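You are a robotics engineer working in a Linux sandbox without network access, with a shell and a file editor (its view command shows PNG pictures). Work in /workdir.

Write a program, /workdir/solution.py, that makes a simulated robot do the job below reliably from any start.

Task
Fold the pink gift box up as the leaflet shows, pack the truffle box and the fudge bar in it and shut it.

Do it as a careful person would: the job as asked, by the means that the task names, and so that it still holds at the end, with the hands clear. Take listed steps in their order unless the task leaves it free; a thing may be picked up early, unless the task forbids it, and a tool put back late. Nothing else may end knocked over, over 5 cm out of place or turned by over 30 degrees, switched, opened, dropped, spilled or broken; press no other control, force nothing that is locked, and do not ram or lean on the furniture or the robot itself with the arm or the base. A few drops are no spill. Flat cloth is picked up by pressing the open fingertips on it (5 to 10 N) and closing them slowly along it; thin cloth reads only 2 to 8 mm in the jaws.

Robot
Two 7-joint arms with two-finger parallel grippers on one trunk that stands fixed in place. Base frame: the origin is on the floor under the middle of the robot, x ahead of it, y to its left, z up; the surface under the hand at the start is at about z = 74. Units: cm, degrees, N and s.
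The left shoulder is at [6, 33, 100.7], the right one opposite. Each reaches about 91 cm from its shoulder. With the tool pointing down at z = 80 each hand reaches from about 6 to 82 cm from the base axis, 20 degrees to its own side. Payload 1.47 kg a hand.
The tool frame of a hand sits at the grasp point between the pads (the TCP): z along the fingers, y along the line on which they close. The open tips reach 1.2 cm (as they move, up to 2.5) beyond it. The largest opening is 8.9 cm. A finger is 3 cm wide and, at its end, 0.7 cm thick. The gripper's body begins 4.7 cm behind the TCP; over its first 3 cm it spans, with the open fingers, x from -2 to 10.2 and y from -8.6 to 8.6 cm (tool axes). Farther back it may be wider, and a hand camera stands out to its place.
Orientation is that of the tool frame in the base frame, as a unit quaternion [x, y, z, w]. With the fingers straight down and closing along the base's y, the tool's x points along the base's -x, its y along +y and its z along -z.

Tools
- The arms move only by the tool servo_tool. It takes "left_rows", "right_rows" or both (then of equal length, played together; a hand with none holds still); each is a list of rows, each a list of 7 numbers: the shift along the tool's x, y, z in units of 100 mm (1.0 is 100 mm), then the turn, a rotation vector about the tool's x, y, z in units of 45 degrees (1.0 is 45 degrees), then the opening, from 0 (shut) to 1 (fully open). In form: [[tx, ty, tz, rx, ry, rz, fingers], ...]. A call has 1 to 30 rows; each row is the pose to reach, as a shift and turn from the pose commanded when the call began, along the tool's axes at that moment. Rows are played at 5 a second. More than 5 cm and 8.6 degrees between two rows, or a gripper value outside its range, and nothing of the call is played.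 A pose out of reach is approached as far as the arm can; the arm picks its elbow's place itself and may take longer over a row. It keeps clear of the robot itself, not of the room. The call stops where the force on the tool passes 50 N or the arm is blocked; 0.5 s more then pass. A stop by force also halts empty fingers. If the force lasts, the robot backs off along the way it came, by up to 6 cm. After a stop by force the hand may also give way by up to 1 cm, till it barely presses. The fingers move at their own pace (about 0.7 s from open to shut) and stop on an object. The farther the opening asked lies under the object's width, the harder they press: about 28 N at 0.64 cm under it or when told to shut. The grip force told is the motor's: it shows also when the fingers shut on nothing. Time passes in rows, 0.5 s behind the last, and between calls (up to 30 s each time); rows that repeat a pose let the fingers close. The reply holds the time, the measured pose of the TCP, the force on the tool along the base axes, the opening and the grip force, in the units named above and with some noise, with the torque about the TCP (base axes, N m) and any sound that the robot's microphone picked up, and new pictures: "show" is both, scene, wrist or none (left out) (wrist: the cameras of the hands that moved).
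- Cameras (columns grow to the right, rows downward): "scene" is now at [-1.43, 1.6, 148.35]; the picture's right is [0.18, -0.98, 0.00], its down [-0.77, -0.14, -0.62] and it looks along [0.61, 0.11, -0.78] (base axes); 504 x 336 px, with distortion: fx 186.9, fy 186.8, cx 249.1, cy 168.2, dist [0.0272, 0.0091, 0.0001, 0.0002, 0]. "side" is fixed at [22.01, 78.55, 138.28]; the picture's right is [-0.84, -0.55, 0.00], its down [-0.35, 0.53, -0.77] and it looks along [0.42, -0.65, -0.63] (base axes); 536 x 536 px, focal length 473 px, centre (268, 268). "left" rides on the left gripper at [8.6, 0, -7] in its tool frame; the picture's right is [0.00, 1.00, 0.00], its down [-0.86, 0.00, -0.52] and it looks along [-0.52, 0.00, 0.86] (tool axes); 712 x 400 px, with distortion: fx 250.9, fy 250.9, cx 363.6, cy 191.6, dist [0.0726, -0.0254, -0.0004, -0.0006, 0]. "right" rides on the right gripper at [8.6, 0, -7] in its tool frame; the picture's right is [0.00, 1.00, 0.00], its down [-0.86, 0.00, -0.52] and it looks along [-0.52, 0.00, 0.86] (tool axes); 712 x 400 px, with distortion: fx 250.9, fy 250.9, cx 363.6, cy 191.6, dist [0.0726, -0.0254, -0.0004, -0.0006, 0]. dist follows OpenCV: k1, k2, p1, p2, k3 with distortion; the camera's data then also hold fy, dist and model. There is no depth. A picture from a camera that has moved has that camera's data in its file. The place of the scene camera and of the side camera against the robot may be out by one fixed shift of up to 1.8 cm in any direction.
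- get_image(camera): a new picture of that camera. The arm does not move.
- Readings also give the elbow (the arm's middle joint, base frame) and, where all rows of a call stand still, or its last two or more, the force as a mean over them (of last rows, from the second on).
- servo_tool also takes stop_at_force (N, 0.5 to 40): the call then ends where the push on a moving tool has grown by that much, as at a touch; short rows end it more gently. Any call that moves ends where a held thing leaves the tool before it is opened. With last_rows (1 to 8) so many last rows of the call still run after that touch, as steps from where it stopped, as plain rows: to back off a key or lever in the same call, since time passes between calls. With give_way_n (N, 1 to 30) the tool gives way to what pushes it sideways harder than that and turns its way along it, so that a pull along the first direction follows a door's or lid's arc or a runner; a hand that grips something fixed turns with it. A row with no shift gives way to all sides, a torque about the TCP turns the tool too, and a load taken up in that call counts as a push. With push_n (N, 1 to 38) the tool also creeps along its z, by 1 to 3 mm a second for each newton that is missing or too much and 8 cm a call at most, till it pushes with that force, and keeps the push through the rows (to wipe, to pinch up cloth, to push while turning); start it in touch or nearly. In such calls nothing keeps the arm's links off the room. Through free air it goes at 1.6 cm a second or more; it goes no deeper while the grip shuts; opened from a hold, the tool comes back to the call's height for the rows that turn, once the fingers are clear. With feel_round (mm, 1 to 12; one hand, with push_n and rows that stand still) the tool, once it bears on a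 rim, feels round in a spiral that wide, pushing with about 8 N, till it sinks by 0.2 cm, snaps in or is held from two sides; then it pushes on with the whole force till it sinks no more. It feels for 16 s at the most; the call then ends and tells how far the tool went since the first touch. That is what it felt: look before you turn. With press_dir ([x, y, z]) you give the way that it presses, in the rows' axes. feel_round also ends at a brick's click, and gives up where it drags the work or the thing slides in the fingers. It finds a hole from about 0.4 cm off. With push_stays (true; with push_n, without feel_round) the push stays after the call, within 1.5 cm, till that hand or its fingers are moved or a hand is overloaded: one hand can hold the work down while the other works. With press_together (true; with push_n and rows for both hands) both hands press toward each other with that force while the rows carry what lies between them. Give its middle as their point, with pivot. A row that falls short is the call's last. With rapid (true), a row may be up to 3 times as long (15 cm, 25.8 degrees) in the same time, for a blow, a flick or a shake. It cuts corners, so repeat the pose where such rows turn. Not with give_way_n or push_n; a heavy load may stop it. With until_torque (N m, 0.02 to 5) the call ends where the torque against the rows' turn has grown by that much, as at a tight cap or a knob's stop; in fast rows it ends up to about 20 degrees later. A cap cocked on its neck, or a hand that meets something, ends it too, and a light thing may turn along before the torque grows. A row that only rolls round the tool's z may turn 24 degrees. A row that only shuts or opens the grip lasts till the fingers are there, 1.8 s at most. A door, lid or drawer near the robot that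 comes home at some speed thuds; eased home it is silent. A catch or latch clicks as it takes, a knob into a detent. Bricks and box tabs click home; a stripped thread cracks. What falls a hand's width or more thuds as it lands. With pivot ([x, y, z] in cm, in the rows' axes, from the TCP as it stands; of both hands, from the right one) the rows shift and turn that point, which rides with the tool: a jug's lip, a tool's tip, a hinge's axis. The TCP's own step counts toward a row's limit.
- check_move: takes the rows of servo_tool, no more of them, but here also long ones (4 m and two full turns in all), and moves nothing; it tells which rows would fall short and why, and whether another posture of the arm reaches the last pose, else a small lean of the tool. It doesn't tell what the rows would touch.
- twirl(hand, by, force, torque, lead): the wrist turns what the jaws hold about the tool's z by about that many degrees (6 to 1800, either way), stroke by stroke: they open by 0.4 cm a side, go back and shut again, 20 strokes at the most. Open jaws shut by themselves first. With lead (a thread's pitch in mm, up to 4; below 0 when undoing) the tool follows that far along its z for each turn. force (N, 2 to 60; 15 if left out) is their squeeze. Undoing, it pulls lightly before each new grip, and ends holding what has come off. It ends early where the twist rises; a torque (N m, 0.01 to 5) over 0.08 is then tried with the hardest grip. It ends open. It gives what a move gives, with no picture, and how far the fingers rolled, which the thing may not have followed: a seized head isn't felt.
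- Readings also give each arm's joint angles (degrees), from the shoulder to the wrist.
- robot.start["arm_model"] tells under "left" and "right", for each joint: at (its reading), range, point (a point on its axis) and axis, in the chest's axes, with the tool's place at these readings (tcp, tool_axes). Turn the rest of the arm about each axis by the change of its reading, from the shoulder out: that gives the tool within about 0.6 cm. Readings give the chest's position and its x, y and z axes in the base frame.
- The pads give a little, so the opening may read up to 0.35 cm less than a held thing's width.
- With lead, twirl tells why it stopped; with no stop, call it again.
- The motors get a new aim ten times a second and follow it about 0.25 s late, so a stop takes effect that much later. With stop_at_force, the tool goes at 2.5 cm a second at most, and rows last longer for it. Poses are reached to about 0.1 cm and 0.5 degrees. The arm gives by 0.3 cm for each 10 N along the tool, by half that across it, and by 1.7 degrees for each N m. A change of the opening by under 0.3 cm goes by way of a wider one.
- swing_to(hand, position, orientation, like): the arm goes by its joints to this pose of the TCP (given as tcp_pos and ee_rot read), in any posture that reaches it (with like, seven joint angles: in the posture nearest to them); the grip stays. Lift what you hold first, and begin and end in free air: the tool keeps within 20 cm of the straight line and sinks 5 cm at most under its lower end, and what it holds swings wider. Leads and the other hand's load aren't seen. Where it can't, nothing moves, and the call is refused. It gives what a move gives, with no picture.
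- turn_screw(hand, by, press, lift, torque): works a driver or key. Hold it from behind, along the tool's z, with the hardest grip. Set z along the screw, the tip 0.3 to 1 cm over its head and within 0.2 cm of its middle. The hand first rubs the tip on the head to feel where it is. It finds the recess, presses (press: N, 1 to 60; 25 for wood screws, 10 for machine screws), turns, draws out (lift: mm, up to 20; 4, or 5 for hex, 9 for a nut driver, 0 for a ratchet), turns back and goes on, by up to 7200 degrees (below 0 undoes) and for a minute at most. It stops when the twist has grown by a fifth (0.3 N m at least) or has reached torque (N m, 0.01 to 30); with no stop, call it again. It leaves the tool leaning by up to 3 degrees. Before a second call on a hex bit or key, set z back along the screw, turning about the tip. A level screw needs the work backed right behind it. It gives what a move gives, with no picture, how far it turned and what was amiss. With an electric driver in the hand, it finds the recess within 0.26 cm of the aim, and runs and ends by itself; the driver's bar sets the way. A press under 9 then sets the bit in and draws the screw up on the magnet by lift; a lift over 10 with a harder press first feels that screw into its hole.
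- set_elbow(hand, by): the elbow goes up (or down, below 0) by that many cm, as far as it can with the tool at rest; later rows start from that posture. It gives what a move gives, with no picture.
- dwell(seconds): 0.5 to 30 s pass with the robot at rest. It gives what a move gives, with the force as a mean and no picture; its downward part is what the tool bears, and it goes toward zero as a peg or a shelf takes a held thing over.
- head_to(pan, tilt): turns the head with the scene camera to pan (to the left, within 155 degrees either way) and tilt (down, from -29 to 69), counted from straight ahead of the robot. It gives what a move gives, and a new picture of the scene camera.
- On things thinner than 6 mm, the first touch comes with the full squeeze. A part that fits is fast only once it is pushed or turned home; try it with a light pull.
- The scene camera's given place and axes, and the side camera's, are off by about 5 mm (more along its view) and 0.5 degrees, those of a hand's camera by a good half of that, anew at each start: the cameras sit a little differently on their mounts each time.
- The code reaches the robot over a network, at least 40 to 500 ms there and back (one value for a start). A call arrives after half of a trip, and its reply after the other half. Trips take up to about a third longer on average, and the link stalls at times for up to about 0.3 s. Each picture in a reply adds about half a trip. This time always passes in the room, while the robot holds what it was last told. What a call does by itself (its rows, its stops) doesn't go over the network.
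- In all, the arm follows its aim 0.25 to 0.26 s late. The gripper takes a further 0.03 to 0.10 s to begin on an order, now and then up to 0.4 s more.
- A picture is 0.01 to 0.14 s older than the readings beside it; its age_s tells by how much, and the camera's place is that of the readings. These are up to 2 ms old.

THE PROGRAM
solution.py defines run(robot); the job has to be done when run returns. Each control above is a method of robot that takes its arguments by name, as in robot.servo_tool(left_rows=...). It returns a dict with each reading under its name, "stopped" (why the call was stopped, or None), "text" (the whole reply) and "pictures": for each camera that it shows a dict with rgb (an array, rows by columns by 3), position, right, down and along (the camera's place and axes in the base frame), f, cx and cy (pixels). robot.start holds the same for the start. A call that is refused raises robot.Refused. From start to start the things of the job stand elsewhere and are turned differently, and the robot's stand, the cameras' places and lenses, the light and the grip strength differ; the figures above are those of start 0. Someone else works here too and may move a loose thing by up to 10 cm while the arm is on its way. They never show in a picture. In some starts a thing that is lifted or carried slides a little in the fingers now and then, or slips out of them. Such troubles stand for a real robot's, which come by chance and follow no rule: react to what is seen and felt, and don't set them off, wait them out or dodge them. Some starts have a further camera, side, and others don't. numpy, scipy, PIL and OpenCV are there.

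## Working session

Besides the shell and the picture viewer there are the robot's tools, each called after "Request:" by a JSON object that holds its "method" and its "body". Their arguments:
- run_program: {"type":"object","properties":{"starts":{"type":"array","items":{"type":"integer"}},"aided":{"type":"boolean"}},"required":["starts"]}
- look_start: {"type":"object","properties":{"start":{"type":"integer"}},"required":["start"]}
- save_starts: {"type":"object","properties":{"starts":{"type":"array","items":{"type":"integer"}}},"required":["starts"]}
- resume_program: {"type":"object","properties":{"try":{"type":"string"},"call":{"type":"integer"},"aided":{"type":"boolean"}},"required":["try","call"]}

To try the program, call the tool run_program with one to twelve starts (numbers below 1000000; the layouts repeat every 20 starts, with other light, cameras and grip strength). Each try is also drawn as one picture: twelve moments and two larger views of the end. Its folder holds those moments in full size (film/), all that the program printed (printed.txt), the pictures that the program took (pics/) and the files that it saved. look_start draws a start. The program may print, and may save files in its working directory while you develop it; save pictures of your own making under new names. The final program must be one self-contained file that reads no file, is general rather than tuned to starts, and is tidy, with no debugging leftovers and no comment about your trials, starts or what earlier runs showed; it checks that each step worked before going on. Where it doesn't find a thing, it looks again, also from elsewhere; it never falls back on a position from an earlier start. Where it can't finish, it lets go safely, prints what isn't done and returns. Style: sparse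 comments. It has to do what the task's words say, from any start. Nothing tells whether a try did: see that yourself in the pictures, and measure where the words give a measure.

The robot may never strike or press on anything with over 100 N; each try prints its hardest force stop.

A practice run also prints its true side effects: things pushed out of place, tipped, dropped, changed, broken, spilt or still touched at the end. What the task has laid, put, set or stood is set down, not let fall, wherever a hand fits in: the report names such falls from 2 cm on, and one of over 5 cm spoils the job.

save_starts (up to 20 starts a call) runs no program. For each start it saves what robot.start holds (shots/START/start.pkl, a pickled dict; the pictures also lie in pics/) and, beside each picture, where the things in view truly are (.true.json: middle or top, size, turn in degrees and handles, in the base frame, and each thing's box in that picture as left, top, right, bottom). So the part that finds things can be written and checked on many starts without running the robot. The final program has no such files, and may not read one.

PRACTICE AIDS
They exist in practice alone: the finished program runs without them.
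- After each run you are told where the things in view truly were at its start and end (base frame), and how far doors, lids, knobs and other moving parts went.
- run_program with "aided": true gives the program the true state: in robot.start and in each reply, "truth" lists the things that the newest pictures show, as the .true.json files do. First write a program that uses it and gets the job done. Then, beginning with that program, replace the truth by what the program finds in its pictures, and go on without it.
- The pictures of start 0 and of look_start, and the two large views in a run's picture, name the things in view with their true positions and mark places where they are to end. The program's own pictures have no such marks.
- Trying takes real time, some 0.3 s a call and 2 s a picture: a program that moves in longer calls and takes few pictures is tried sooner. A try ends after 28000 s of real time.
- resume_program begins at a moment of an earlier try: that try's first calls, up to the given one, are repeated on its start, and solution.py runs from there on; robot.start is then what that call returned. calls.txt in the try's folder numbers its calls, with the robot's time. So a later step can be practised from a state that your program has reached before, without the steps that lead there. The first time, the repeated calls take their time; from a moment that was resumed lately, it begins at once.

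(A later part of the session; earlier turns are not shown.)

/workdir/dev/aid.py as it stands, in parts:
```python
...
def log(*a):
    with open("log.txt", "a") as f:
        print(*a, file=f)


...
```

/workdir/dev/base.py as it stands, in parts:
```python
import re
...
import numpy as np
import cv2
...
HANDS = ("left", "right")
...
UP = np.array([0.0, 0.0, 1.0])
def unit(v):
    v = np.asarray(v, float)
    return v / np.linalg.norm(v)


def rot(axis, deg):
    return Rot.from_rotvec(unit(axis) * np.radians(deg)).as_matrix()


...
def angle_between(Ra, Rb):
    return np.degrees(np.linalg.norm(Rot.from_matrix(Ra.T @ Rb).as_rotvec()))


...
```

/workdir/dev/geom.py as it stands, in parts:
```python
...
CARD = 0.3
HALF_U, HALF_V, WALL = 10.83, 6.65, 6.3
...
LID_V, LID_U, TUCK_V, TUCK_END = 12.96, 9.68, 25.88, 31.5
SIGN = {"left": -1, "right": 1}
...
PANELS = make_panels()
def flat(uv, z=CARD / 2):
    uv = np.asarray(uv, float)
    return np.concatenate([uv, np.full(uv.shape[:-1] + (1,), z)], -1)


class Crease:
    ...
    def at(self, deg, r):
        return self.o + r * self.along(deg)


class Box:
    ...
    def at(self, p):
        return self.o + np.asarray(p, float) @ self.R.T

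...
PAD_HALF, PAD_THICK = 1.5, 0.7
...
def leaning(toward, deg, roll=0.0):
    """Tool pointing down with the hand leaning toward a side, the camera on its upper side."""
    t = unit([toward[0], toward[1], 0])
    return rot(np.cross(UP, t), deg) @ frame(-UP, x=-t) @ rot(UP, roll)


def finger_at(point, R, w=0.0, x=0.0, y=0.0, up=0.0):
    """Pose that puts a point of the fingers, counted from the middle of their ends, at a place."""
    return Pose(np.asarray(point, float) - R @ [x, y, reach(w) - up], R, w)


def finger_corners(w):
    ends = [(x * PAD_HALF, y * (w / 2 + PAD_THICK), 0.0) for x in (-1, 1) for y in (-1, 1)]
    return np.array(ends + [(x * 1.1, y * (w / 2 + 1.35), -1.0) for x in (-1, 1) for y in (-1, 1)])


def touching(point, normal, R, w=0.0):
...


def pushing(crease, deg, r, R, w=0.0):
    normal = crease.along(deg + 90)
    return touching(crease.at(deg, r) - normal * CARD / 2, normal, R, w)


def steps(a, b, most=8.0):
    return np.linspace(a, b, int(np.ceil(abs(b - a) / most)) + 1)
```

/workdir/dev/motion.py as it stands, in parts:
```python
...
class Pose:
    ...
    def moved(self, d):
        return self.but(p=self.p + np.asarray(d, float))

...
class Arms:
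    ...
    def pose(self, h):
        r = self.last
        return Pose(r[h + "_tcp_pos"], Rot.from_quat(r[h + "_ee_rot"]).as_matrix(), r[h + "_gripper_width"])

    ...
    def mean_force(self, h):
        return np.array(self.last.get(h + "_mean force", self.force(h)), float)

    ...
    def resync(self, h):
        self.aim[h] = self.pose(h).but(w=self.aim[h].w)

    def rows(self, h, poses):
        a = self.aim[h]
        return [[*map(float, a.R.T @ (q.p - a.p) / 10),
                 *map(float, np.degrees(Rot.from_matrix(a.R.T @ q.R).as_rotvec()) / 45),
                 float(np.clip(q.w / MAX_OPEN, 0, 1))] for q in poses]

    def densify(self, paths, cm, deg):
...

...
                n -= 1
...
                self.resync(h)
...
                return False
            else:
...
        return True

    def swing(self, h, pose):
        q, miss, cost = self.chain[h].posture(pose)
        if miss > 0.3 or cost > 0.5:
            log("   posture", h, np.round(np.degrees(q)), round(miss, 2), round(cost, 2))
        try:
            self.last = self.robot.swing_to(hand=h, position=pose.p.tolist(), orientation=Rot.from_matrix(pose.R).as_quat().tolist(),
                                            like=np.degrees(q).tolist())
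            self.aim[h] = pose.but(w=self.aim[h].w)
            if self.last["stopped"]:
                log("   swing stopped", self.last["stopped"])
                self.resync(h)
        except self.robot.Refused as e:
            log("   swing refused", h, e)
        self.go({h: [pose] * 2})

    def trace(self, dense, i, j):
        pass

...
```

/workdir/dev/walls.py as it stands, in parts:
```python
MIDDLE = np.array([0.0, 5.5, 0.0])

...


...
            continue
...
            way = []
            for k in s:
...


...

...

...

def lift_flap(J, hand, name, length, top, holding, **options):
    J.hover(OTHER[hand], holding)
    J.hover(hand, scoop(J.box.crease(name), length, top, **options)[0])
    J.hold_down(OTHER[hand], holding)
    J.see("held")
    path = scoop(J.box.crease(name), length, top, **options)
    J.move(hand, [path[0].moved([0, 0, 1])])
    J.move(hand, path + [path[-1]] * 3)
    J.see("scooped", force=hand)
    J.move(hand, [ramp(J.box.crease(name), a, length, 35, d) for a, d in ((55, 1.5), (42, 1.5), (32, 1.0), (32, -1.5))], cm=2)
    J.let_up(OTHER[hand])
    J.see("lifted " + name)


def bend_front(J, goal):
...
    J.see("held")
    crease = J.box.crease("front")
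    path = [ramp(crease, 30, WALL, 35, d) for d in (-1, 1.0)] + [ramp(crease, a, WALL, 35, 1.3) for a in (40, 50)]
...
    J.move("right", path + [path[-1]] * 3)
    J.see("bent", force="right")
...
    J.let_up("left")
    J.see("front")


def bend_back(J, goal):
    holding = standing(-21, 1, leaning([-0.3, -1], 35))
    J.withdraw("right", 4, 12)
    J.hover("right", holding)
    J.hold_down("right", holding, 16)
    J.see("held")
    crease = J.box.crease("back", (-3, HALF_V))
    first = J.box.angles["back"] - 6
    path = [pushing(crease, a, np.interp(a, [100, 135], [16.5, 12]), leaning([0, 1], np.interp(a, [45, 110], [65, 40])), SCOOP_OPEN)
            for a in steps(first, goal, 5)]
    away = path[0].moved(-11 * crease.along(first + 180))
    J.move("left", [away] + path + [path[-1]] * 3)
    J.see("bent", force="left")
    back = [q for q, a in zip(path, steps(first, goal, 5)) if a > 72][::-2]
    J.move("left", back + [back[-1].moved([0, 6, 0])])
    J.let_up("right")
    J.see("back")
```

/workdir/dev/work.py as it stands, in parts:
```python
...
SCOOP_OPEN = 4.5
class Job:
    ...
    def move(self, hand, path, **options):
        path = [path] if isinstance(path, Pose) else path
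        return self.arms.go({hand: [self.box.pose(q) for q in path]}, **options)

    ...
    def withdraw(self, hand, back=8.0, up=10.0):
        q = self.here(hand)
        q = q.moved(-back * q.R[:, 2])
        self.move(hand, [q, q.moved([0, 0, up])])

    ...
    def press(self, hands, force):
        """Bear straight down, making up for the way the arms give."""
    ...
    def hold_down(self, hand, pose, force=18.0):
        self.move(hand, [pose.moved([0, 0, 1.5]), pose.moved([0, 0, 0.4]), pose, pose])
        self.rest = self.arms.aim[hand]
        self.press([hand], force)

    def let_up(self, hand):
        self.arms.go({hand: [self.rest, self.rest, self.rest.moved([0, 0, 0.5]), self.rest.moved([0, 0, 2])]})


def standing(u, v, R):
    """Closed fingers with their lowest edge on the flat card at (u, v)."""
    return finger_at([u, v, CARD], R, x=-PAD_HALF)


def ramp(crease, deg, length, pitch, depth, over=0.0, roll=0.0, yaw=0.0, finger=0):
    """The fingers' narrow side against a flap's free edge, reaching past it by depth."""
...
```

```bash
cd /workdir/dev
python3 - <<'EOF'
s=open('motion.py').read()
a=s.index('    def go(self'); b=s.index('    def swing(')
s=s[:a]+'''    def go(self, paths, cm=4.5, deg=8.0, carrying=False, **options):
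        """Follow the paths; False where the move was stopped or fell short."""
        dense = self.densify({h: [v] if isinstance(v, Pose) else v for h, v in paths.items()}, cm, deg)
        while len(next(iter(dense.values()))):
            n = min(30, len(next(iter(dense.values()))))
            while n > 1 and any(angle_between(self.aim[h].R, q.R) > 150 for h, v in dense.items() for q in v[:n]):
                n -= 1
            self.last = self.robot.servo_tool(**{h + "_rows": self.rows(h, v[:n]) for h, v in dense.items()}, **options)
            self.aim.update({h: v[n - 1] for h, v in dense.items()})
            self.trace(dense, 0, n)
            stopped = self.last["stopped"] or ""
            short = [h for h in dense if h + " hand out of reach" in self.last["text"]
                     and np.linalg.norm(self.pose(h).p - self.aim[h].p) + angle_between(self.pose(h).R, self.aim[h].R) / 4 > 1.2]
            for h in dense if stopped else short:
                self.resync(h)
            row = re.search(r"row (\\d+)", stopped)
            if "held thing left" in stopped and row and not carrying:
                n = int(row.group(1))
                dense = self.densify({h: v[n:] or v[-1:] for h, v in dense.items()}, cm, deg)
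            elif stopped or short:
                return False
            else:
                dense = {h: v[n:] for h, v in dense.items()}
        return True

'''+s[b:]
open('motion.py','w').write(s)
s=open('base.py').read().replace('import time\n','import re\n')
open('base.py','w').write(s)
s=open('geom.py').read()
a=s.index('def touching('); b=s.index('def pushing(')
s=s[:a]+'''def touching(point, normal, R, w=0.0):
    """Pose in which the fingers touch a plane at a point, pressing along its normal."""
    corners = finger_corners(w) @ R.T
    lead = corners @ normal
    weight = np.exp((lead - lead.max()) / 0.25)
    contact = weight @ corners / weight.sum()
    return finger_at(np.asarray(point, float) - contact - normal * (lead.max() - contact @ normal), R, w)


'''+s[b:]
open('geom.py','w').write(s)

s=open('walls.py').read()
a=s.index('def slide_blank'); b=s.index('def lift_flap')
s=s[:a]+'''DRAG_PAIRS = [((-14, 0), (14, 0)), ((-13.5, 9.6), (13.5, -9.6)), ((-13.5, -9.6), (13.5, 9.6)), ((0, 28.5), (0, -9.5)),
              ((-12.3, 20.5), (13.5, -9.6)), ((12.3, 20.5), (-13.5, -9.6))]
RIM = np.concatenate([np.linspace(a, b, 5) for *_, shape in PANELS.values() for a, b in zip(shape, np.roll(shape, 1, 0))])


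def plan_drag(J, goal):
    """The pair of panels and the way that bring the flat blank nearest to its goal in one stroke."""
    box, best = J.box, (np.inf,)
    need = (goal.yaw - box.yaw + 180) % 360 - 180
    s = np.linspace(0, 1, 13)
    for pair in DRAG_PAIRS + [p[::-1] for p in DRAG_PAIRS]:
        d = box.R @ flat(np.subtract(*pair), 0)
        line = np.degrees(np.arctan2(d[1], d[0]))
        if not 35 <= line <= 145:
            continue
        for share, dx, dy, bulge in product((1, 0.6), (0, -4, 3), (0, 6, 12), (0, 6, 12)):
            turn = share * np.clip(need, 33 - line, 147 - line)
            end = goal.at(MIDDLE) + [dx, dy, 0]
            way = []
            for k in s:
                centre = box.at(MIDDLE) * (1 - k) + end * k + np.array([dx / 2, bulge, 0]) * np.sin(np.pi * k)
                way.append(Box(*(centre - rot(UP, box.yaw + k * turn) @ MIDDLE), box.yaw + k * turn))
            room = np.array([J.table.room(b.at(flat(RIM))) for b in way])
            tips = np.array([b.at(flat(pair)) for b in way])
            far = np.linalg.norm(tips[..., :2] - [J.arms.chain[h].shoulder[:2] for h in HANDS], axis=-1)
            cost = (abs(need - turn) / 4 + np.hypot(dx, dy) + 0.1 * bulge + 0.05 * max(far.max(), 70)
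                    + 30 * max(0, min(2.5, room[0]) - room.min()) + 30 * max(0, J.table.edge + 3 - tips[..., 0].min())
                    + 5 * max(0, far.max() - 79) + 5 * max(0, 27 - far.min()))
            best = min(best, (cost, pair, way), key=lambda c: c[0])
    log("drag", round(best[0], 1), best[1], np.round(best[2][-1].o, 1), round(best[2][-1].yaw))
    return best[1:]


def drag(J, pair, way):
    arms = J.arms
    facing = {h: unit(arms.chain[h].shoulder[:2] * [1, 2.2] - way[6].at(flat(p))[:2]) for h, p in zip(HANDS, pair)}
    facing = {h: [0.6 * f[0], SIGN[h] * -0.8] for h, f in facing.items()}

    def poses(box, z=0.0):
        return {h: finger_at(box.at(flat(p, CARD + z)), leaning(facing[h], 28), x=-PAD_HALF) for h, p in zip(HANDS, pair)}

    for h, q in poses(way[0], 12).items():
        arms.swing(h, q)
    arms.go(poses(way[0], 1))
    arms.go(poses(way[0]), cm=0.5)
    J.press(HANDS, 7.0)
    sunk = {h: arms.aim[h].p - q.p for h, q in poses(way[0]).items()}
    arms.go({h: [poses(b)[h].moved(sunk[h]) for b in way + way[-1:] * 2] for h in HANDS}, cm=1.5)
    log("slid", {h: np.round(arms.mean_force(h), 1).tolist() for h in HANDS})
    arms.go(poses(way[-1], 0.5), cm=0.4)
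    arms.go(poses(way[-1], 14))


def place_blank(J):
    goal = J.table.first_place()
    for _ in range(6):
        off = J.box.o - goal.o
        if abs((J.box.yaw + 180) % 360 - 180) < 8 and abs(off[0]) < 1.8 and -2 < off[1] < 3:
            return
        drag(J, *plan_drag(J, goal))
        J.see("slid")
        log(np.round(J.box.o, 1), round(J.box.yaw, 1))


'''+s[b:]
a=s.index('def bend_front'); b=s.index('def bend_back')
s=s[:a]+'''def bend_front(J, goal):
    J.hold_down("left", standing(-4.5, 4.0, leaning([0, 1], 45)), 16)
    J.see("held")
    crease = J.box.crease("front")
    path = [ramp(crease, 30, WALL, 35, d) for d in (-1, 1.0)] + [ramp(crease, a, WALL, 35, 1.3) for a in (40, 50)]
    path += [pushing(crease, a, 5.2, leaning([0, -1], 35), SCOOP_OPEN) for a in steps(60, goal)]
    J.move("right", path + [path[-1]] * 3)
    J.see("bent", force="right")
    J.move("right", path[:4:-2] + [path[5].moved([0, -4, 3])])
    J.let_up("left")
    J.see("front")


'''+s[b:]
open('walls.py','w').write(s)
s=open('base.py').read().replace('import re\n','import re\nfrom itertools import product\n')
open('base.py','w').write(s)
EOF
cat > table.py <<'EOF'


class Table:
    """The near edge, the foot of the leaflet's stand and the slab's outline."""

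    def __init__(self, edge, stand, slab):
        self.edge, self.stand, self.slab = edge, stand, slab

    def room(self, points):
        x, y, yaw = self.slab
        d = np.abs((points[:, :2] - [x, y]) @ rot(UP, yaw)[:2, :2]) - [6.5, 12.5]
        slab = np.where(d.max(1) > 0, np.linalg.norm(np.maximum(d, 0), axis=1), d.max(1))
        return min(slab.min(), self.stand - points[:, 0].max())

    def first_place(self):
        for y in np.arange(5.0, 45.0):
            box = Box(self.edge + 24.5, y, 74.0, 0)
            if self.room(box.at(flat(np.r_[RIM, [(-4, -19), (4, -19)]]))) > 3:
                break
        return box
EOF
cat >> aid.py <<'EOF'


def aided_table(J, edge):
    J.see("start", ("left", "scene", "right"))
    s = J.T["marble slab"]
    J.table = Table(edge, edge + 54, (s["centre"][0], s["centre"][1], s["yaw"]))
EOF
cat > e8.py <<'EOF'


def run(robot):
    J = Job(robot)
    aided_table(J, 27.5)
    place_blank(J)
    if abs(J.box.yaw) > 12:
        return
    lift_flap(J, "right", "front", WALL, 75, standing(0, 0.5, leaning([0, 1], 40)))
    if J.box.angles["front"] < 20:
        return
    bend_front(J, 164)
    J.withdraw("left"), J.withdraw("right")
    lift_flap(J, "left", "back", TUCK_END - HALF_V, 72, standing(0, -0.5, leaning([0, -1], 25)), lift=1.5, over=0.4)
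    if J.box.angles["back"] < 20:
        return
    bend_back(J, 159)
    J.withdraw("left"), J.withdraw("right")
    J.see("end", ("side",))
EOF
./build.sh base.py kin.py motion.py geom.py work.py walls.py table.py aid.py e8.py
```

```text
(no output)
```

Request:
{"method": "run_program", "body": {"starts": [7], "aided": true}}

```text
start 7: the program ran to its end; ended at 156 s after 113 calls; force stops 0; side effects: none; picture: runs/020_start7/film.png
truly, at the start (base frame, cm): pink gift box middle [48.2, 17.1, 74.1], turned -87.0 degrees; truffle box middle [61.8, -11.3, 76.1], turned 131.0 degrees; pink gift box inside top [48.6, 17.2, 74.3], turned -87.0 degrees; fudge bar middle [54.0, -19.0, 76.1], turned 138.0 degrees; pink gift box left front ear middle [37.7, 30.0, 74.1], turned to -0.0 degrees (shut 90.0, open 0.0); pink gift box left outer wall middle [47.4, 31.1, 74.1], turned to 0.0 degrees (shut 90.0, open 0.0); pink gift box right inner wall middle [49.5, -3.7, 74.1], turned to 0.0 degrees (shut 90.0, open 0.0); pink gift box left wall top middle [47.2, 34.6, 74.1], turned to 0.0 degrees (shut 90.0, open 0.0); marble slab middle [57.9, -15.2, 74.6], turned 135.0 degrees; pink gift box front wall middle [38.4, 16.6, 74.1], turned to 0.0 degrees (shut 90.0, open 0.0); pink gift box left inner wall middle [47.0, 38.0, 74.1], turned to 0.0 degrees (shut 90.0, open 0.0); pink gift box right wall top middle [49.3, -0.3, 74.1], turned to 0.0 degrees (shut 90.0, open 0.0); pink gift box left back ear middle [57.1, 31.2, 74.1], turned to 0.0 degrees (shut 90.0, open 0.0); pink gift box right front ear middle [39.4, 3.1, 74.1], turned to -0.0 degrees (shut 90.0, open 0.0); pink gift box right outer wall middle [49.0, 3.2, 74.1], turned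 to 0.0 degrees (shut 90.0, open 0.0); pink gift box back wall middle [58.0, 17.7, 74.1], turned to -0.0 degrees (shut 90.0, open 0.0)
truly, at the end (base frame, cm): pink gift box middle [51.8, 16.1, 74.1], turned -9.0 degrees; truffle box middle [61.8, -11.3, 76.1], turned 131.0 degrees; pink gift box inside top [51.8, 16.5, 74.3], turned -9.0 degrees; fudge bar middle [54.0, -19.0, 76.1], turned 138.0 degrees; pink gift box left lid wing middle [41.1, 26.5, 86.9], turned to -0.1 degrees (shut 90.0, open 0.0); pink gift box tuck flap middle [53.1, 25.3, 96.0], turned to 1.1 degrees (shut 90.0, open 0.0); pink gift box left front ear middle [37.3, 10.3, 76.9], turned to -7.1 degrees (shut 90.0, open 0.0); pink gift box left inner wall middle [31.1, 19.2, 74.1], turned to 0.0 degrees (shut 90.0, open 0.0); pink gift box left wall top middle [34.5, 18.7, 74.1], turned to -0.0 degrees (shut 90.0, open 0.0); pink gift box left back ear middle [39.6, 25.5, 77.0], turned to -2.6 degrees (shut 90.0, open 0.0); pink gift box left outer wall middle [37.9, 18.2, 74.2], turned to 0.0 degrees (shut 90.0, open 0.0); pink gift box lid middle [53.1, 24.7, 86.7], turned to 10.1 degrees (shut 90.0, open 0.0); pink gift box front wall middle [50.6, 8.6, 77.1], turned to 72.9 degrees (shut 90.0, open 0.0); pink gift box right lid wing middle [65.0, 22.9, 86.9], turned to -0.0 degrees (shut 90.0, open 0.0); pink gift box back wall middle [52.9, 23.4, 77.2], turned to 75.7 degrees (shut 90.0, open 0.0); pink gift box right back ear middle [66.2, 21.5, 77.0], turned to -2.6 degrees (shut 90.0, open 0.0)
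truly, parts that move: pink gift box left front ear turns from 90 (shut) to 0 (open) degrees: -0 at the start, -22.2 to -0 on the way, -7.1 at the end; pink gift box left outer wall turns from 90 (shut) to 0 (open) degrees: 0 at the start, -0.1 to 0.7 on the way, 0 at the end; pink gift box right inner wall turns from 90 (shut) to 0 (open) degrees: 0 at the start, 0 to 0 on the way, -0 at the end; pink gift box left wall top turns from 90 (shut) to 0 (open) degrees: 0 at the start, -0.3 to 0.7 on the way, -0 at the end; pink gift box front wall turns from 90 (shut) to 0 (open) degrees: 0 at the start, 0 to 144.7 on the way, 72.9 at the end; pink gift box left inner wall turns from 90 (shut) to 0 (open) degrees: 0 at the start, 0 to 0.3 on the way, 0 at the end; pink gift box right wall top turns from 90 (shut) to 0 (open) degrees: 0 at the start, -0.1 to 0.6 on the way, -0.1 at the end; pink gift box left back ear turns from 90 (shut) to 0 (open) degrees: 0 at the start, -13.7 to 0.5 on the way, -2.6 at the end
```

```bash
cd /workdir/dev; ./lg 1 260
```

```text
== 020_start7/
start [t=0] 
drag 8.1 ((-13.5, 9.6), (13.5, -9.6)) [48. 16. 74.] 0
press {'left': [1.1, -0.5, 6.8], 'right': [1.1, 0.5, 6.5]}
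slid {'left': [1.0, 4.6, 10.1], 'right': [-3.1, -0.5, 8.7]}
slid [t=24]  moved [-0.6, 1.0] 57.4
[49.1 17.8 74. ] -29.1
drag 3.5 ((0, 28.5), (0, -9.5)) [52. 16. 74.] 0
press {'left': [2.2, 0.6, 6.1], 'right': [0.3, -1.0, 7.6]}
slid {'left': [3.5, -0.1, 8.3], 'right': [-2.9, 0.4, 8.0]}
slid [t=45]  moved [1.6, -0.2] 14.9
[50.5 16.8 74. ] -14.2
drag 3.5 ((0, 28.5), (0, -9.5)) [52. 16. 74.] 0
press {'left': [1.1, 0.1, 5.9], 'right': [0.6, 0.5, 6.8]}
slid {'left': [3.6, 0.5, 7.1], 'right': [-3.5, 0.1, 7.9]}
slid [t=63]  moved [0.8, -0.2] 6.9
[51.1 16.5 74. ] -7.2
press {'left': [1.7, -0.8, 15.7]}
held [t=75] 
scooped [t=82] front=68 moved [-0.1, 0.4] -0.8 f[0.1, -5.0, 0.2]
lifted front [t=86] front=33
press {'left': [1.4, -1.5, 13.6]}
held [t=92] 
bent [t=98] front=145 Lfe=-22 Rfe=-22 moved [0.4, 1.8] 3.8 f[-1.6, -8.2, 8.3]
front [t=102] front=77 Lfe=-7 Rfe=-7 moved [0.2, 0.7] 2.6
press {'right': [1.7, 1.2, 16.5]}
held [t=115] 
scooped [t=125] back=62 lid=12 tuck=4 f[0.4, 1.0, 0.2]
lifted back [t=130] back=24
press {'right': [1.8, -0.6, 14.8]}
held [t=138] 
bent [t=147] front=74 back=144 Lbe=-14 lid=22 moved [-0.1, -1.6] -3.8 f[-5.3, 7.8, 15.6]
   ! {'left': 23.2} stopped in row 3 (left hand): the held thing left the tool; the commanded pose is now the measured one
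back [t=152] front=73 back=76 Lbe=-3 Rbe=-3 lid=10 moved [0.0, -1.6] -3.3
end [t=156] 
```

```bash
cd /workdir/dev; wc -l *.py; cat base.py kin.py motion.py
```

```text
   84 aid.py
   61 base.py
   19 box.py
   28 e1.py
   36 e2.py
   34 e3.py
   47 e4.py
   70 e5.py
   59 e6.py
   20 e7.py
   19 e8.py
   40 e9.py
  130 geom.py
   29 hold.py
   49 kin.py
  114 motion.py
   20 table.py
   25 tools.py
  113 walls.py
   87 work.py
 1084 total
import re
from itertools import product
import numpy as np
import cv2
from scipy.spatial.transform import Rotation as Rot

HANDS = ("left", "right")
MAX_OPEN = 8.9
UP = np.array([0.0, 0.0, 1.0])


def unit(v):
    v = np.asarray(v, float)
    return v / np.linalg.norm(v)


def rot(axis, deg):
    return Rot.from_rotvec(unit(axis) * np.radians(deg)).as_matrix()


def frame(z, x=None, y=None):
    z = unit(z)
    if x is not None:
        x = unit(np.asarray(x, float) - z * np.dot(x, z))
        return np.column_stack([x, np.cross(z, x), z])
    y = unit(np.asarray(y, float) - z * np.dot(y, z))
    return np.column_stack([np.cross(y, z), y, z])


def angle_between(Ra, Rb):
    return np.degrees(np.linalg.norm(Rot.from_matrix(Ra.T @ Rb).as_rotvec()))


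class Camera:
    def __init__(self, pic):
        self.rgb = pic.get("rgb")
        self.pos = np.array(pic["position"], float)
        self.R = np.column_stack([pic["right"], pic["down"], pic["along"]]).astype(float)
        self.K = np.array([[pic["f"], 0, pic["cx"]], [0, pic.get("fy", pic["f"]), pic["cy"]], [0, 0, 1.0]])
        self.dist = np.array(pic.get("dist", np.zeros(5)), float)

    def project(self, pts):
        q = (np.asarray(pts, float) - self.pos) @ self.R
        depth = q[..., 2]
        x, y = q[..., 0] / np.maximum(depth, 1e-3), q[..., 1] / np.maximum(depth, 1e-3)
        r2 = np.minimum(x * x + y * y, 3.2)
        k1, k2, p1, p2, k3 = self.dist
        g = 1 + r2 * (k1 + r2 * (k2 + r2 * k3))
        xd = x * g + 2 * p1 * x * y + p2 * (r2 + 2 * x * x)
        yd = y * g + p1 * (r2 + 2 * y * y) + 2 * p2 * x * y
        uv = np.stack([self.K[0, 0] * xd + self.K[0, 2], self.K[1, 1] * yd + self.K[1, 2]], -1)
        return np.where(depth[..., None] > 1.0, uv, -1e4)

    def rays(self, uv):
        uv = np.asarray(uv, float).reshape(-1, 1, 2)
        n = cv2.undistortPoints(uv, self.K, self.dist).reshape(-1, 2)
        return np.column_stack([n, np.ones(len(n))]) @ self.R.T

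    def on_plane(self, uv, z):
        d = self.rays(uv)
        return self.pos + d * ((z - self.pos[2]) / d[:, 2])[:, None]


POSTURE = np.array([0, 0.3, 1.0, 0, 0.3, 0, 0])


class Chain:
    def __init__(self, start, hand):
        m = start["arm_model"][hand]
        o, C = np.array(start["chest position"], float), np.array(start["chest axes"], float).T
        self.q0 = np.radians(m["at"])
        self.lo, self.hi = np.radians(m["range"]).T
        self.points = o + np.array(m["point"]) @ C.T
        self.axes = np.array([unit(a) for a in m["axis"]]) @ C.T
        self.tcp = o + C @ np.array(m["tcp"])
        self.tool = Rot.from_matrix(C @ np.array(m["tool_axes"]).T).as_matrix()
        self.shoulder = self.points[0]

    def forward(self, q):
        turns = Rot.from_rotvec(self.axes * (q - self.q0)[:, None]).as_matrix()
        R, t = np.eye(3), np.zeros(3)
        points, axes = np.empty((7, 3)), np.empty((7, 3))
        for i in range(7):
            points[i], axes[i] = R @ self.points[i] + t, R @ self.axes[i]
            R = R @ turns[i]
            t = points[i] - R @ self.points[i]
        p = R @ self.tcp + t
        return p, R @ self.tool, np.vstack([np.cross(axes, p - points).T, axes.T]), points

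    def solve(self, pose, q, steps=40):
        q = np.array(q, float)
        mid, half = (self.lo + self.hi) / 2, (self.hi - self.lo) / 2
        scale = np.array([1, 1, 1, 20, 20, 20.0])
        for _ in range(steps):
            p, R, J, _ = self.forward(q)
            err = np.r_[pose.p - p, Rot.from_matrix(pose.R @ R.T).as_rotvec()] * scale
            J = J * scale[:, None]
            inverse = J.T @ np.linalg.inv(J @ J.T + 0.5 * np.eye(6))
            slope = POSTURE * q + 3 * ((q - mid) / half) ** 9 / half
            step = inverse @ (err * min(1.0, 12 / max(np.linalg.norm(err), 1e-9))) - 0.25 * (slope - np.linalg.pinv(J) @ (J @ slope))
            q = np.clip(q + np.clip(step, -0.4, 0.4), self.lo, self.hi)
        p, R, _, _ = self.forward(q)
        miss = np.linalg.norm(pose.p - p) + angle_between(R, pose.R) / 3
        return q, miss, float(POSTURE @ q ** 2 / 2 + 0.3 * np.sum(((q - mid) / half) ** 10))

    def posture(self, pose):
        d = pose.p - 25 * pose.R[:, 2] - self.shoulder
        first = np.arctan2(d[1], d[0]) * np.sign(self.axes[0][2])
        found = [self.solve(pose, np.r_[first, np.radians([25, 0, 110, 0, 50, roll])]) for roll in (-110, 0, 110)]
        return min(found, key=lambda f: 10 * max(f[1] - 0.1, 0) + f[2])


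class Stop(Exception):
    pass


class Pose:
    def __init__(self, p, R, w):
        self.p, self.R, self.w = np.array(p, float), np.array(R, float), float(w)

    def but(self, p=None, R=None, w=None):
        return Pose(self.p if p is None else p, self.R if R is None else R, self.w if w is None else w)

    def moved(self, d):
        return self.but(p=self.p + np.asarray(d, float))

    def towards(self, other, s):
        turn = Rot.from_matrix(self.R.T @ other.R).as_rotvec()
        return Pose(self.p + s * (other.p - self.p), self.R @ Rot.from_rotvec(s * turn).as_matrix(),
                    self.w + s * (other.w - self.w))


class Arms:
    def __init__(self, robot):
        self.robot = robot
        self.last = robot.start
        self.chain = {h: Chain(with_model(robot.start), h) for h in HANDS}
        self.aim = {}
        for h in HANDS:
            self.aim[h] = self.pose(h)

    def pose(self, h):
        r = self.last
        return Pose(r[h + "_tcp_pos"], Rot.from_quat(r[h + "_ee_rot"]).as_matrix(), r[h + "_gripper_width"])

    def force(self, h):
        return np.array(self.last[h + "_wrist_force"], float)

    def mean_force(self, h):
        return np.array(self.last.get(h + "_mean force", self.force(h)), float)

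    def joints(self, h):
        return np.array(self.last[h + "_joint angles"], float)

    def resync(self, h):
        self.aim[h] = self.pose(h).but(w=self.aim[h].w)

    def rows(self, h, poses):
        a = self.aim[h]
        return [[*map(float, a.R.T @ (q.p - a.p) / 10),
                 *map(float, np.degrees(Rot.from_matrix(a.R.T @ q.R).as_rotvec()) / 45),
                 float(np.clip(q.w / MAX_OPEN, 0, 1))] for q in poses]

    def densify(self, paths, cm, deg):
        n = max(len(v) for v in paths.values())
        paths = {h: list(v) + [v[-1]] * (n - len(v)) for h, v in paths.items()}
        out = {h: [] for h in paths}
        prev = {h: self.aim[h] for h in paths}
        for i in range(n):
            steps = max(max(np.linalg.norm(v[i].p - prev[h].p) / cm, angle_between(prev[h].R, v[i].R) / deg)
                        for h, v in paths.items())
            steps = max(1, int(np.ceil(steps - 1e-6)))
            for h, v in paths.items():
                out[h] += [prev[h].towards(v[i], (k + 1) / steps) for k in range(steps)]
                prev[h] = v[i]
        return out

    def go(self, paths, cm=4.5, deg=8.0, carrying=False, **options):
        """Follow the paths; False where the move was stopped or fell short."""
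        dense = self.densify({h: [v] if isinstance(v, Pose) else v for h, v in paths.items()}, cm, deg)
        while len(next(iter(dense.values()))):
            n = min(30, len(next(iter(dense.values()))))
            while n > 1 and any(angle_between(self.aim[h].R, q.R) > 150 for h, v in dense.items() for q in v[:n]):
                n -= 1
            self.last = self.robot.servo_tool(**{h + "_rows": self.rows(h, v[:n]) for h, v in dense.items()}, **options)
            self.aim.update({h: v[n - 1] for h, v in dense.items()})
            self.trace(dense, 0, n)
            stopped = self.last["stopped"] or ""
            short = [h for h in dense if h + " hand out of reach" in self.last["text"]
                     and np.linalg.norm(self.pose(h).p - self.aim[h].p) + angle_between(self.pose(h).R, self.aim[h].R) / 4 > 1.2]
            for h in dense if stopped else short:
                self.resync(h)
            row = re.search(r"row (\d+)", stopped)
            if "held thing left" in stopped and row and not carrying:
                n = int(row.group(1))
                dense = self.densify({h: v[n:] or v[-1:] for h, v in dense.items()}, cm, deg)
            elif stopped or short:
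                return False
            else:
                dense = {h: v[n:] for h, v in dense.items()}
        return True

    def swing(self, h, pose):
        q, miss, cost = self.chain[h].posture(pose)
        if miss > 0.3 or cost > 0.5:
            log("   posture", h, np.round(np.degrees(q)), round(miss, 2), round(cost, 2))
        try:
            self.last = self.robot.swing_to(hand=h, position=pose.p.tolist(), orientation=Rot.from_matrix(pose.R).as_quat().tolist(),
                                            like=np.degrees(q).tolist())
            self.aim[h] = pose.but(w=self.aim[h].w)
            if self.last["stopped"]:
                log("   swing stopped", self.last["stopped"])
                self.resync(h)
        except self.robot.Refused as e:
            log("   swing refused", h, e)
        self.go({h: [pose] * 2})

    def trace(self, dense, i, j):
        pass

    def look(self, name):
        r = self.robot.get_image(camera=name)
        self.last_pic = r
        return Camera(r["pictures"][name])
```

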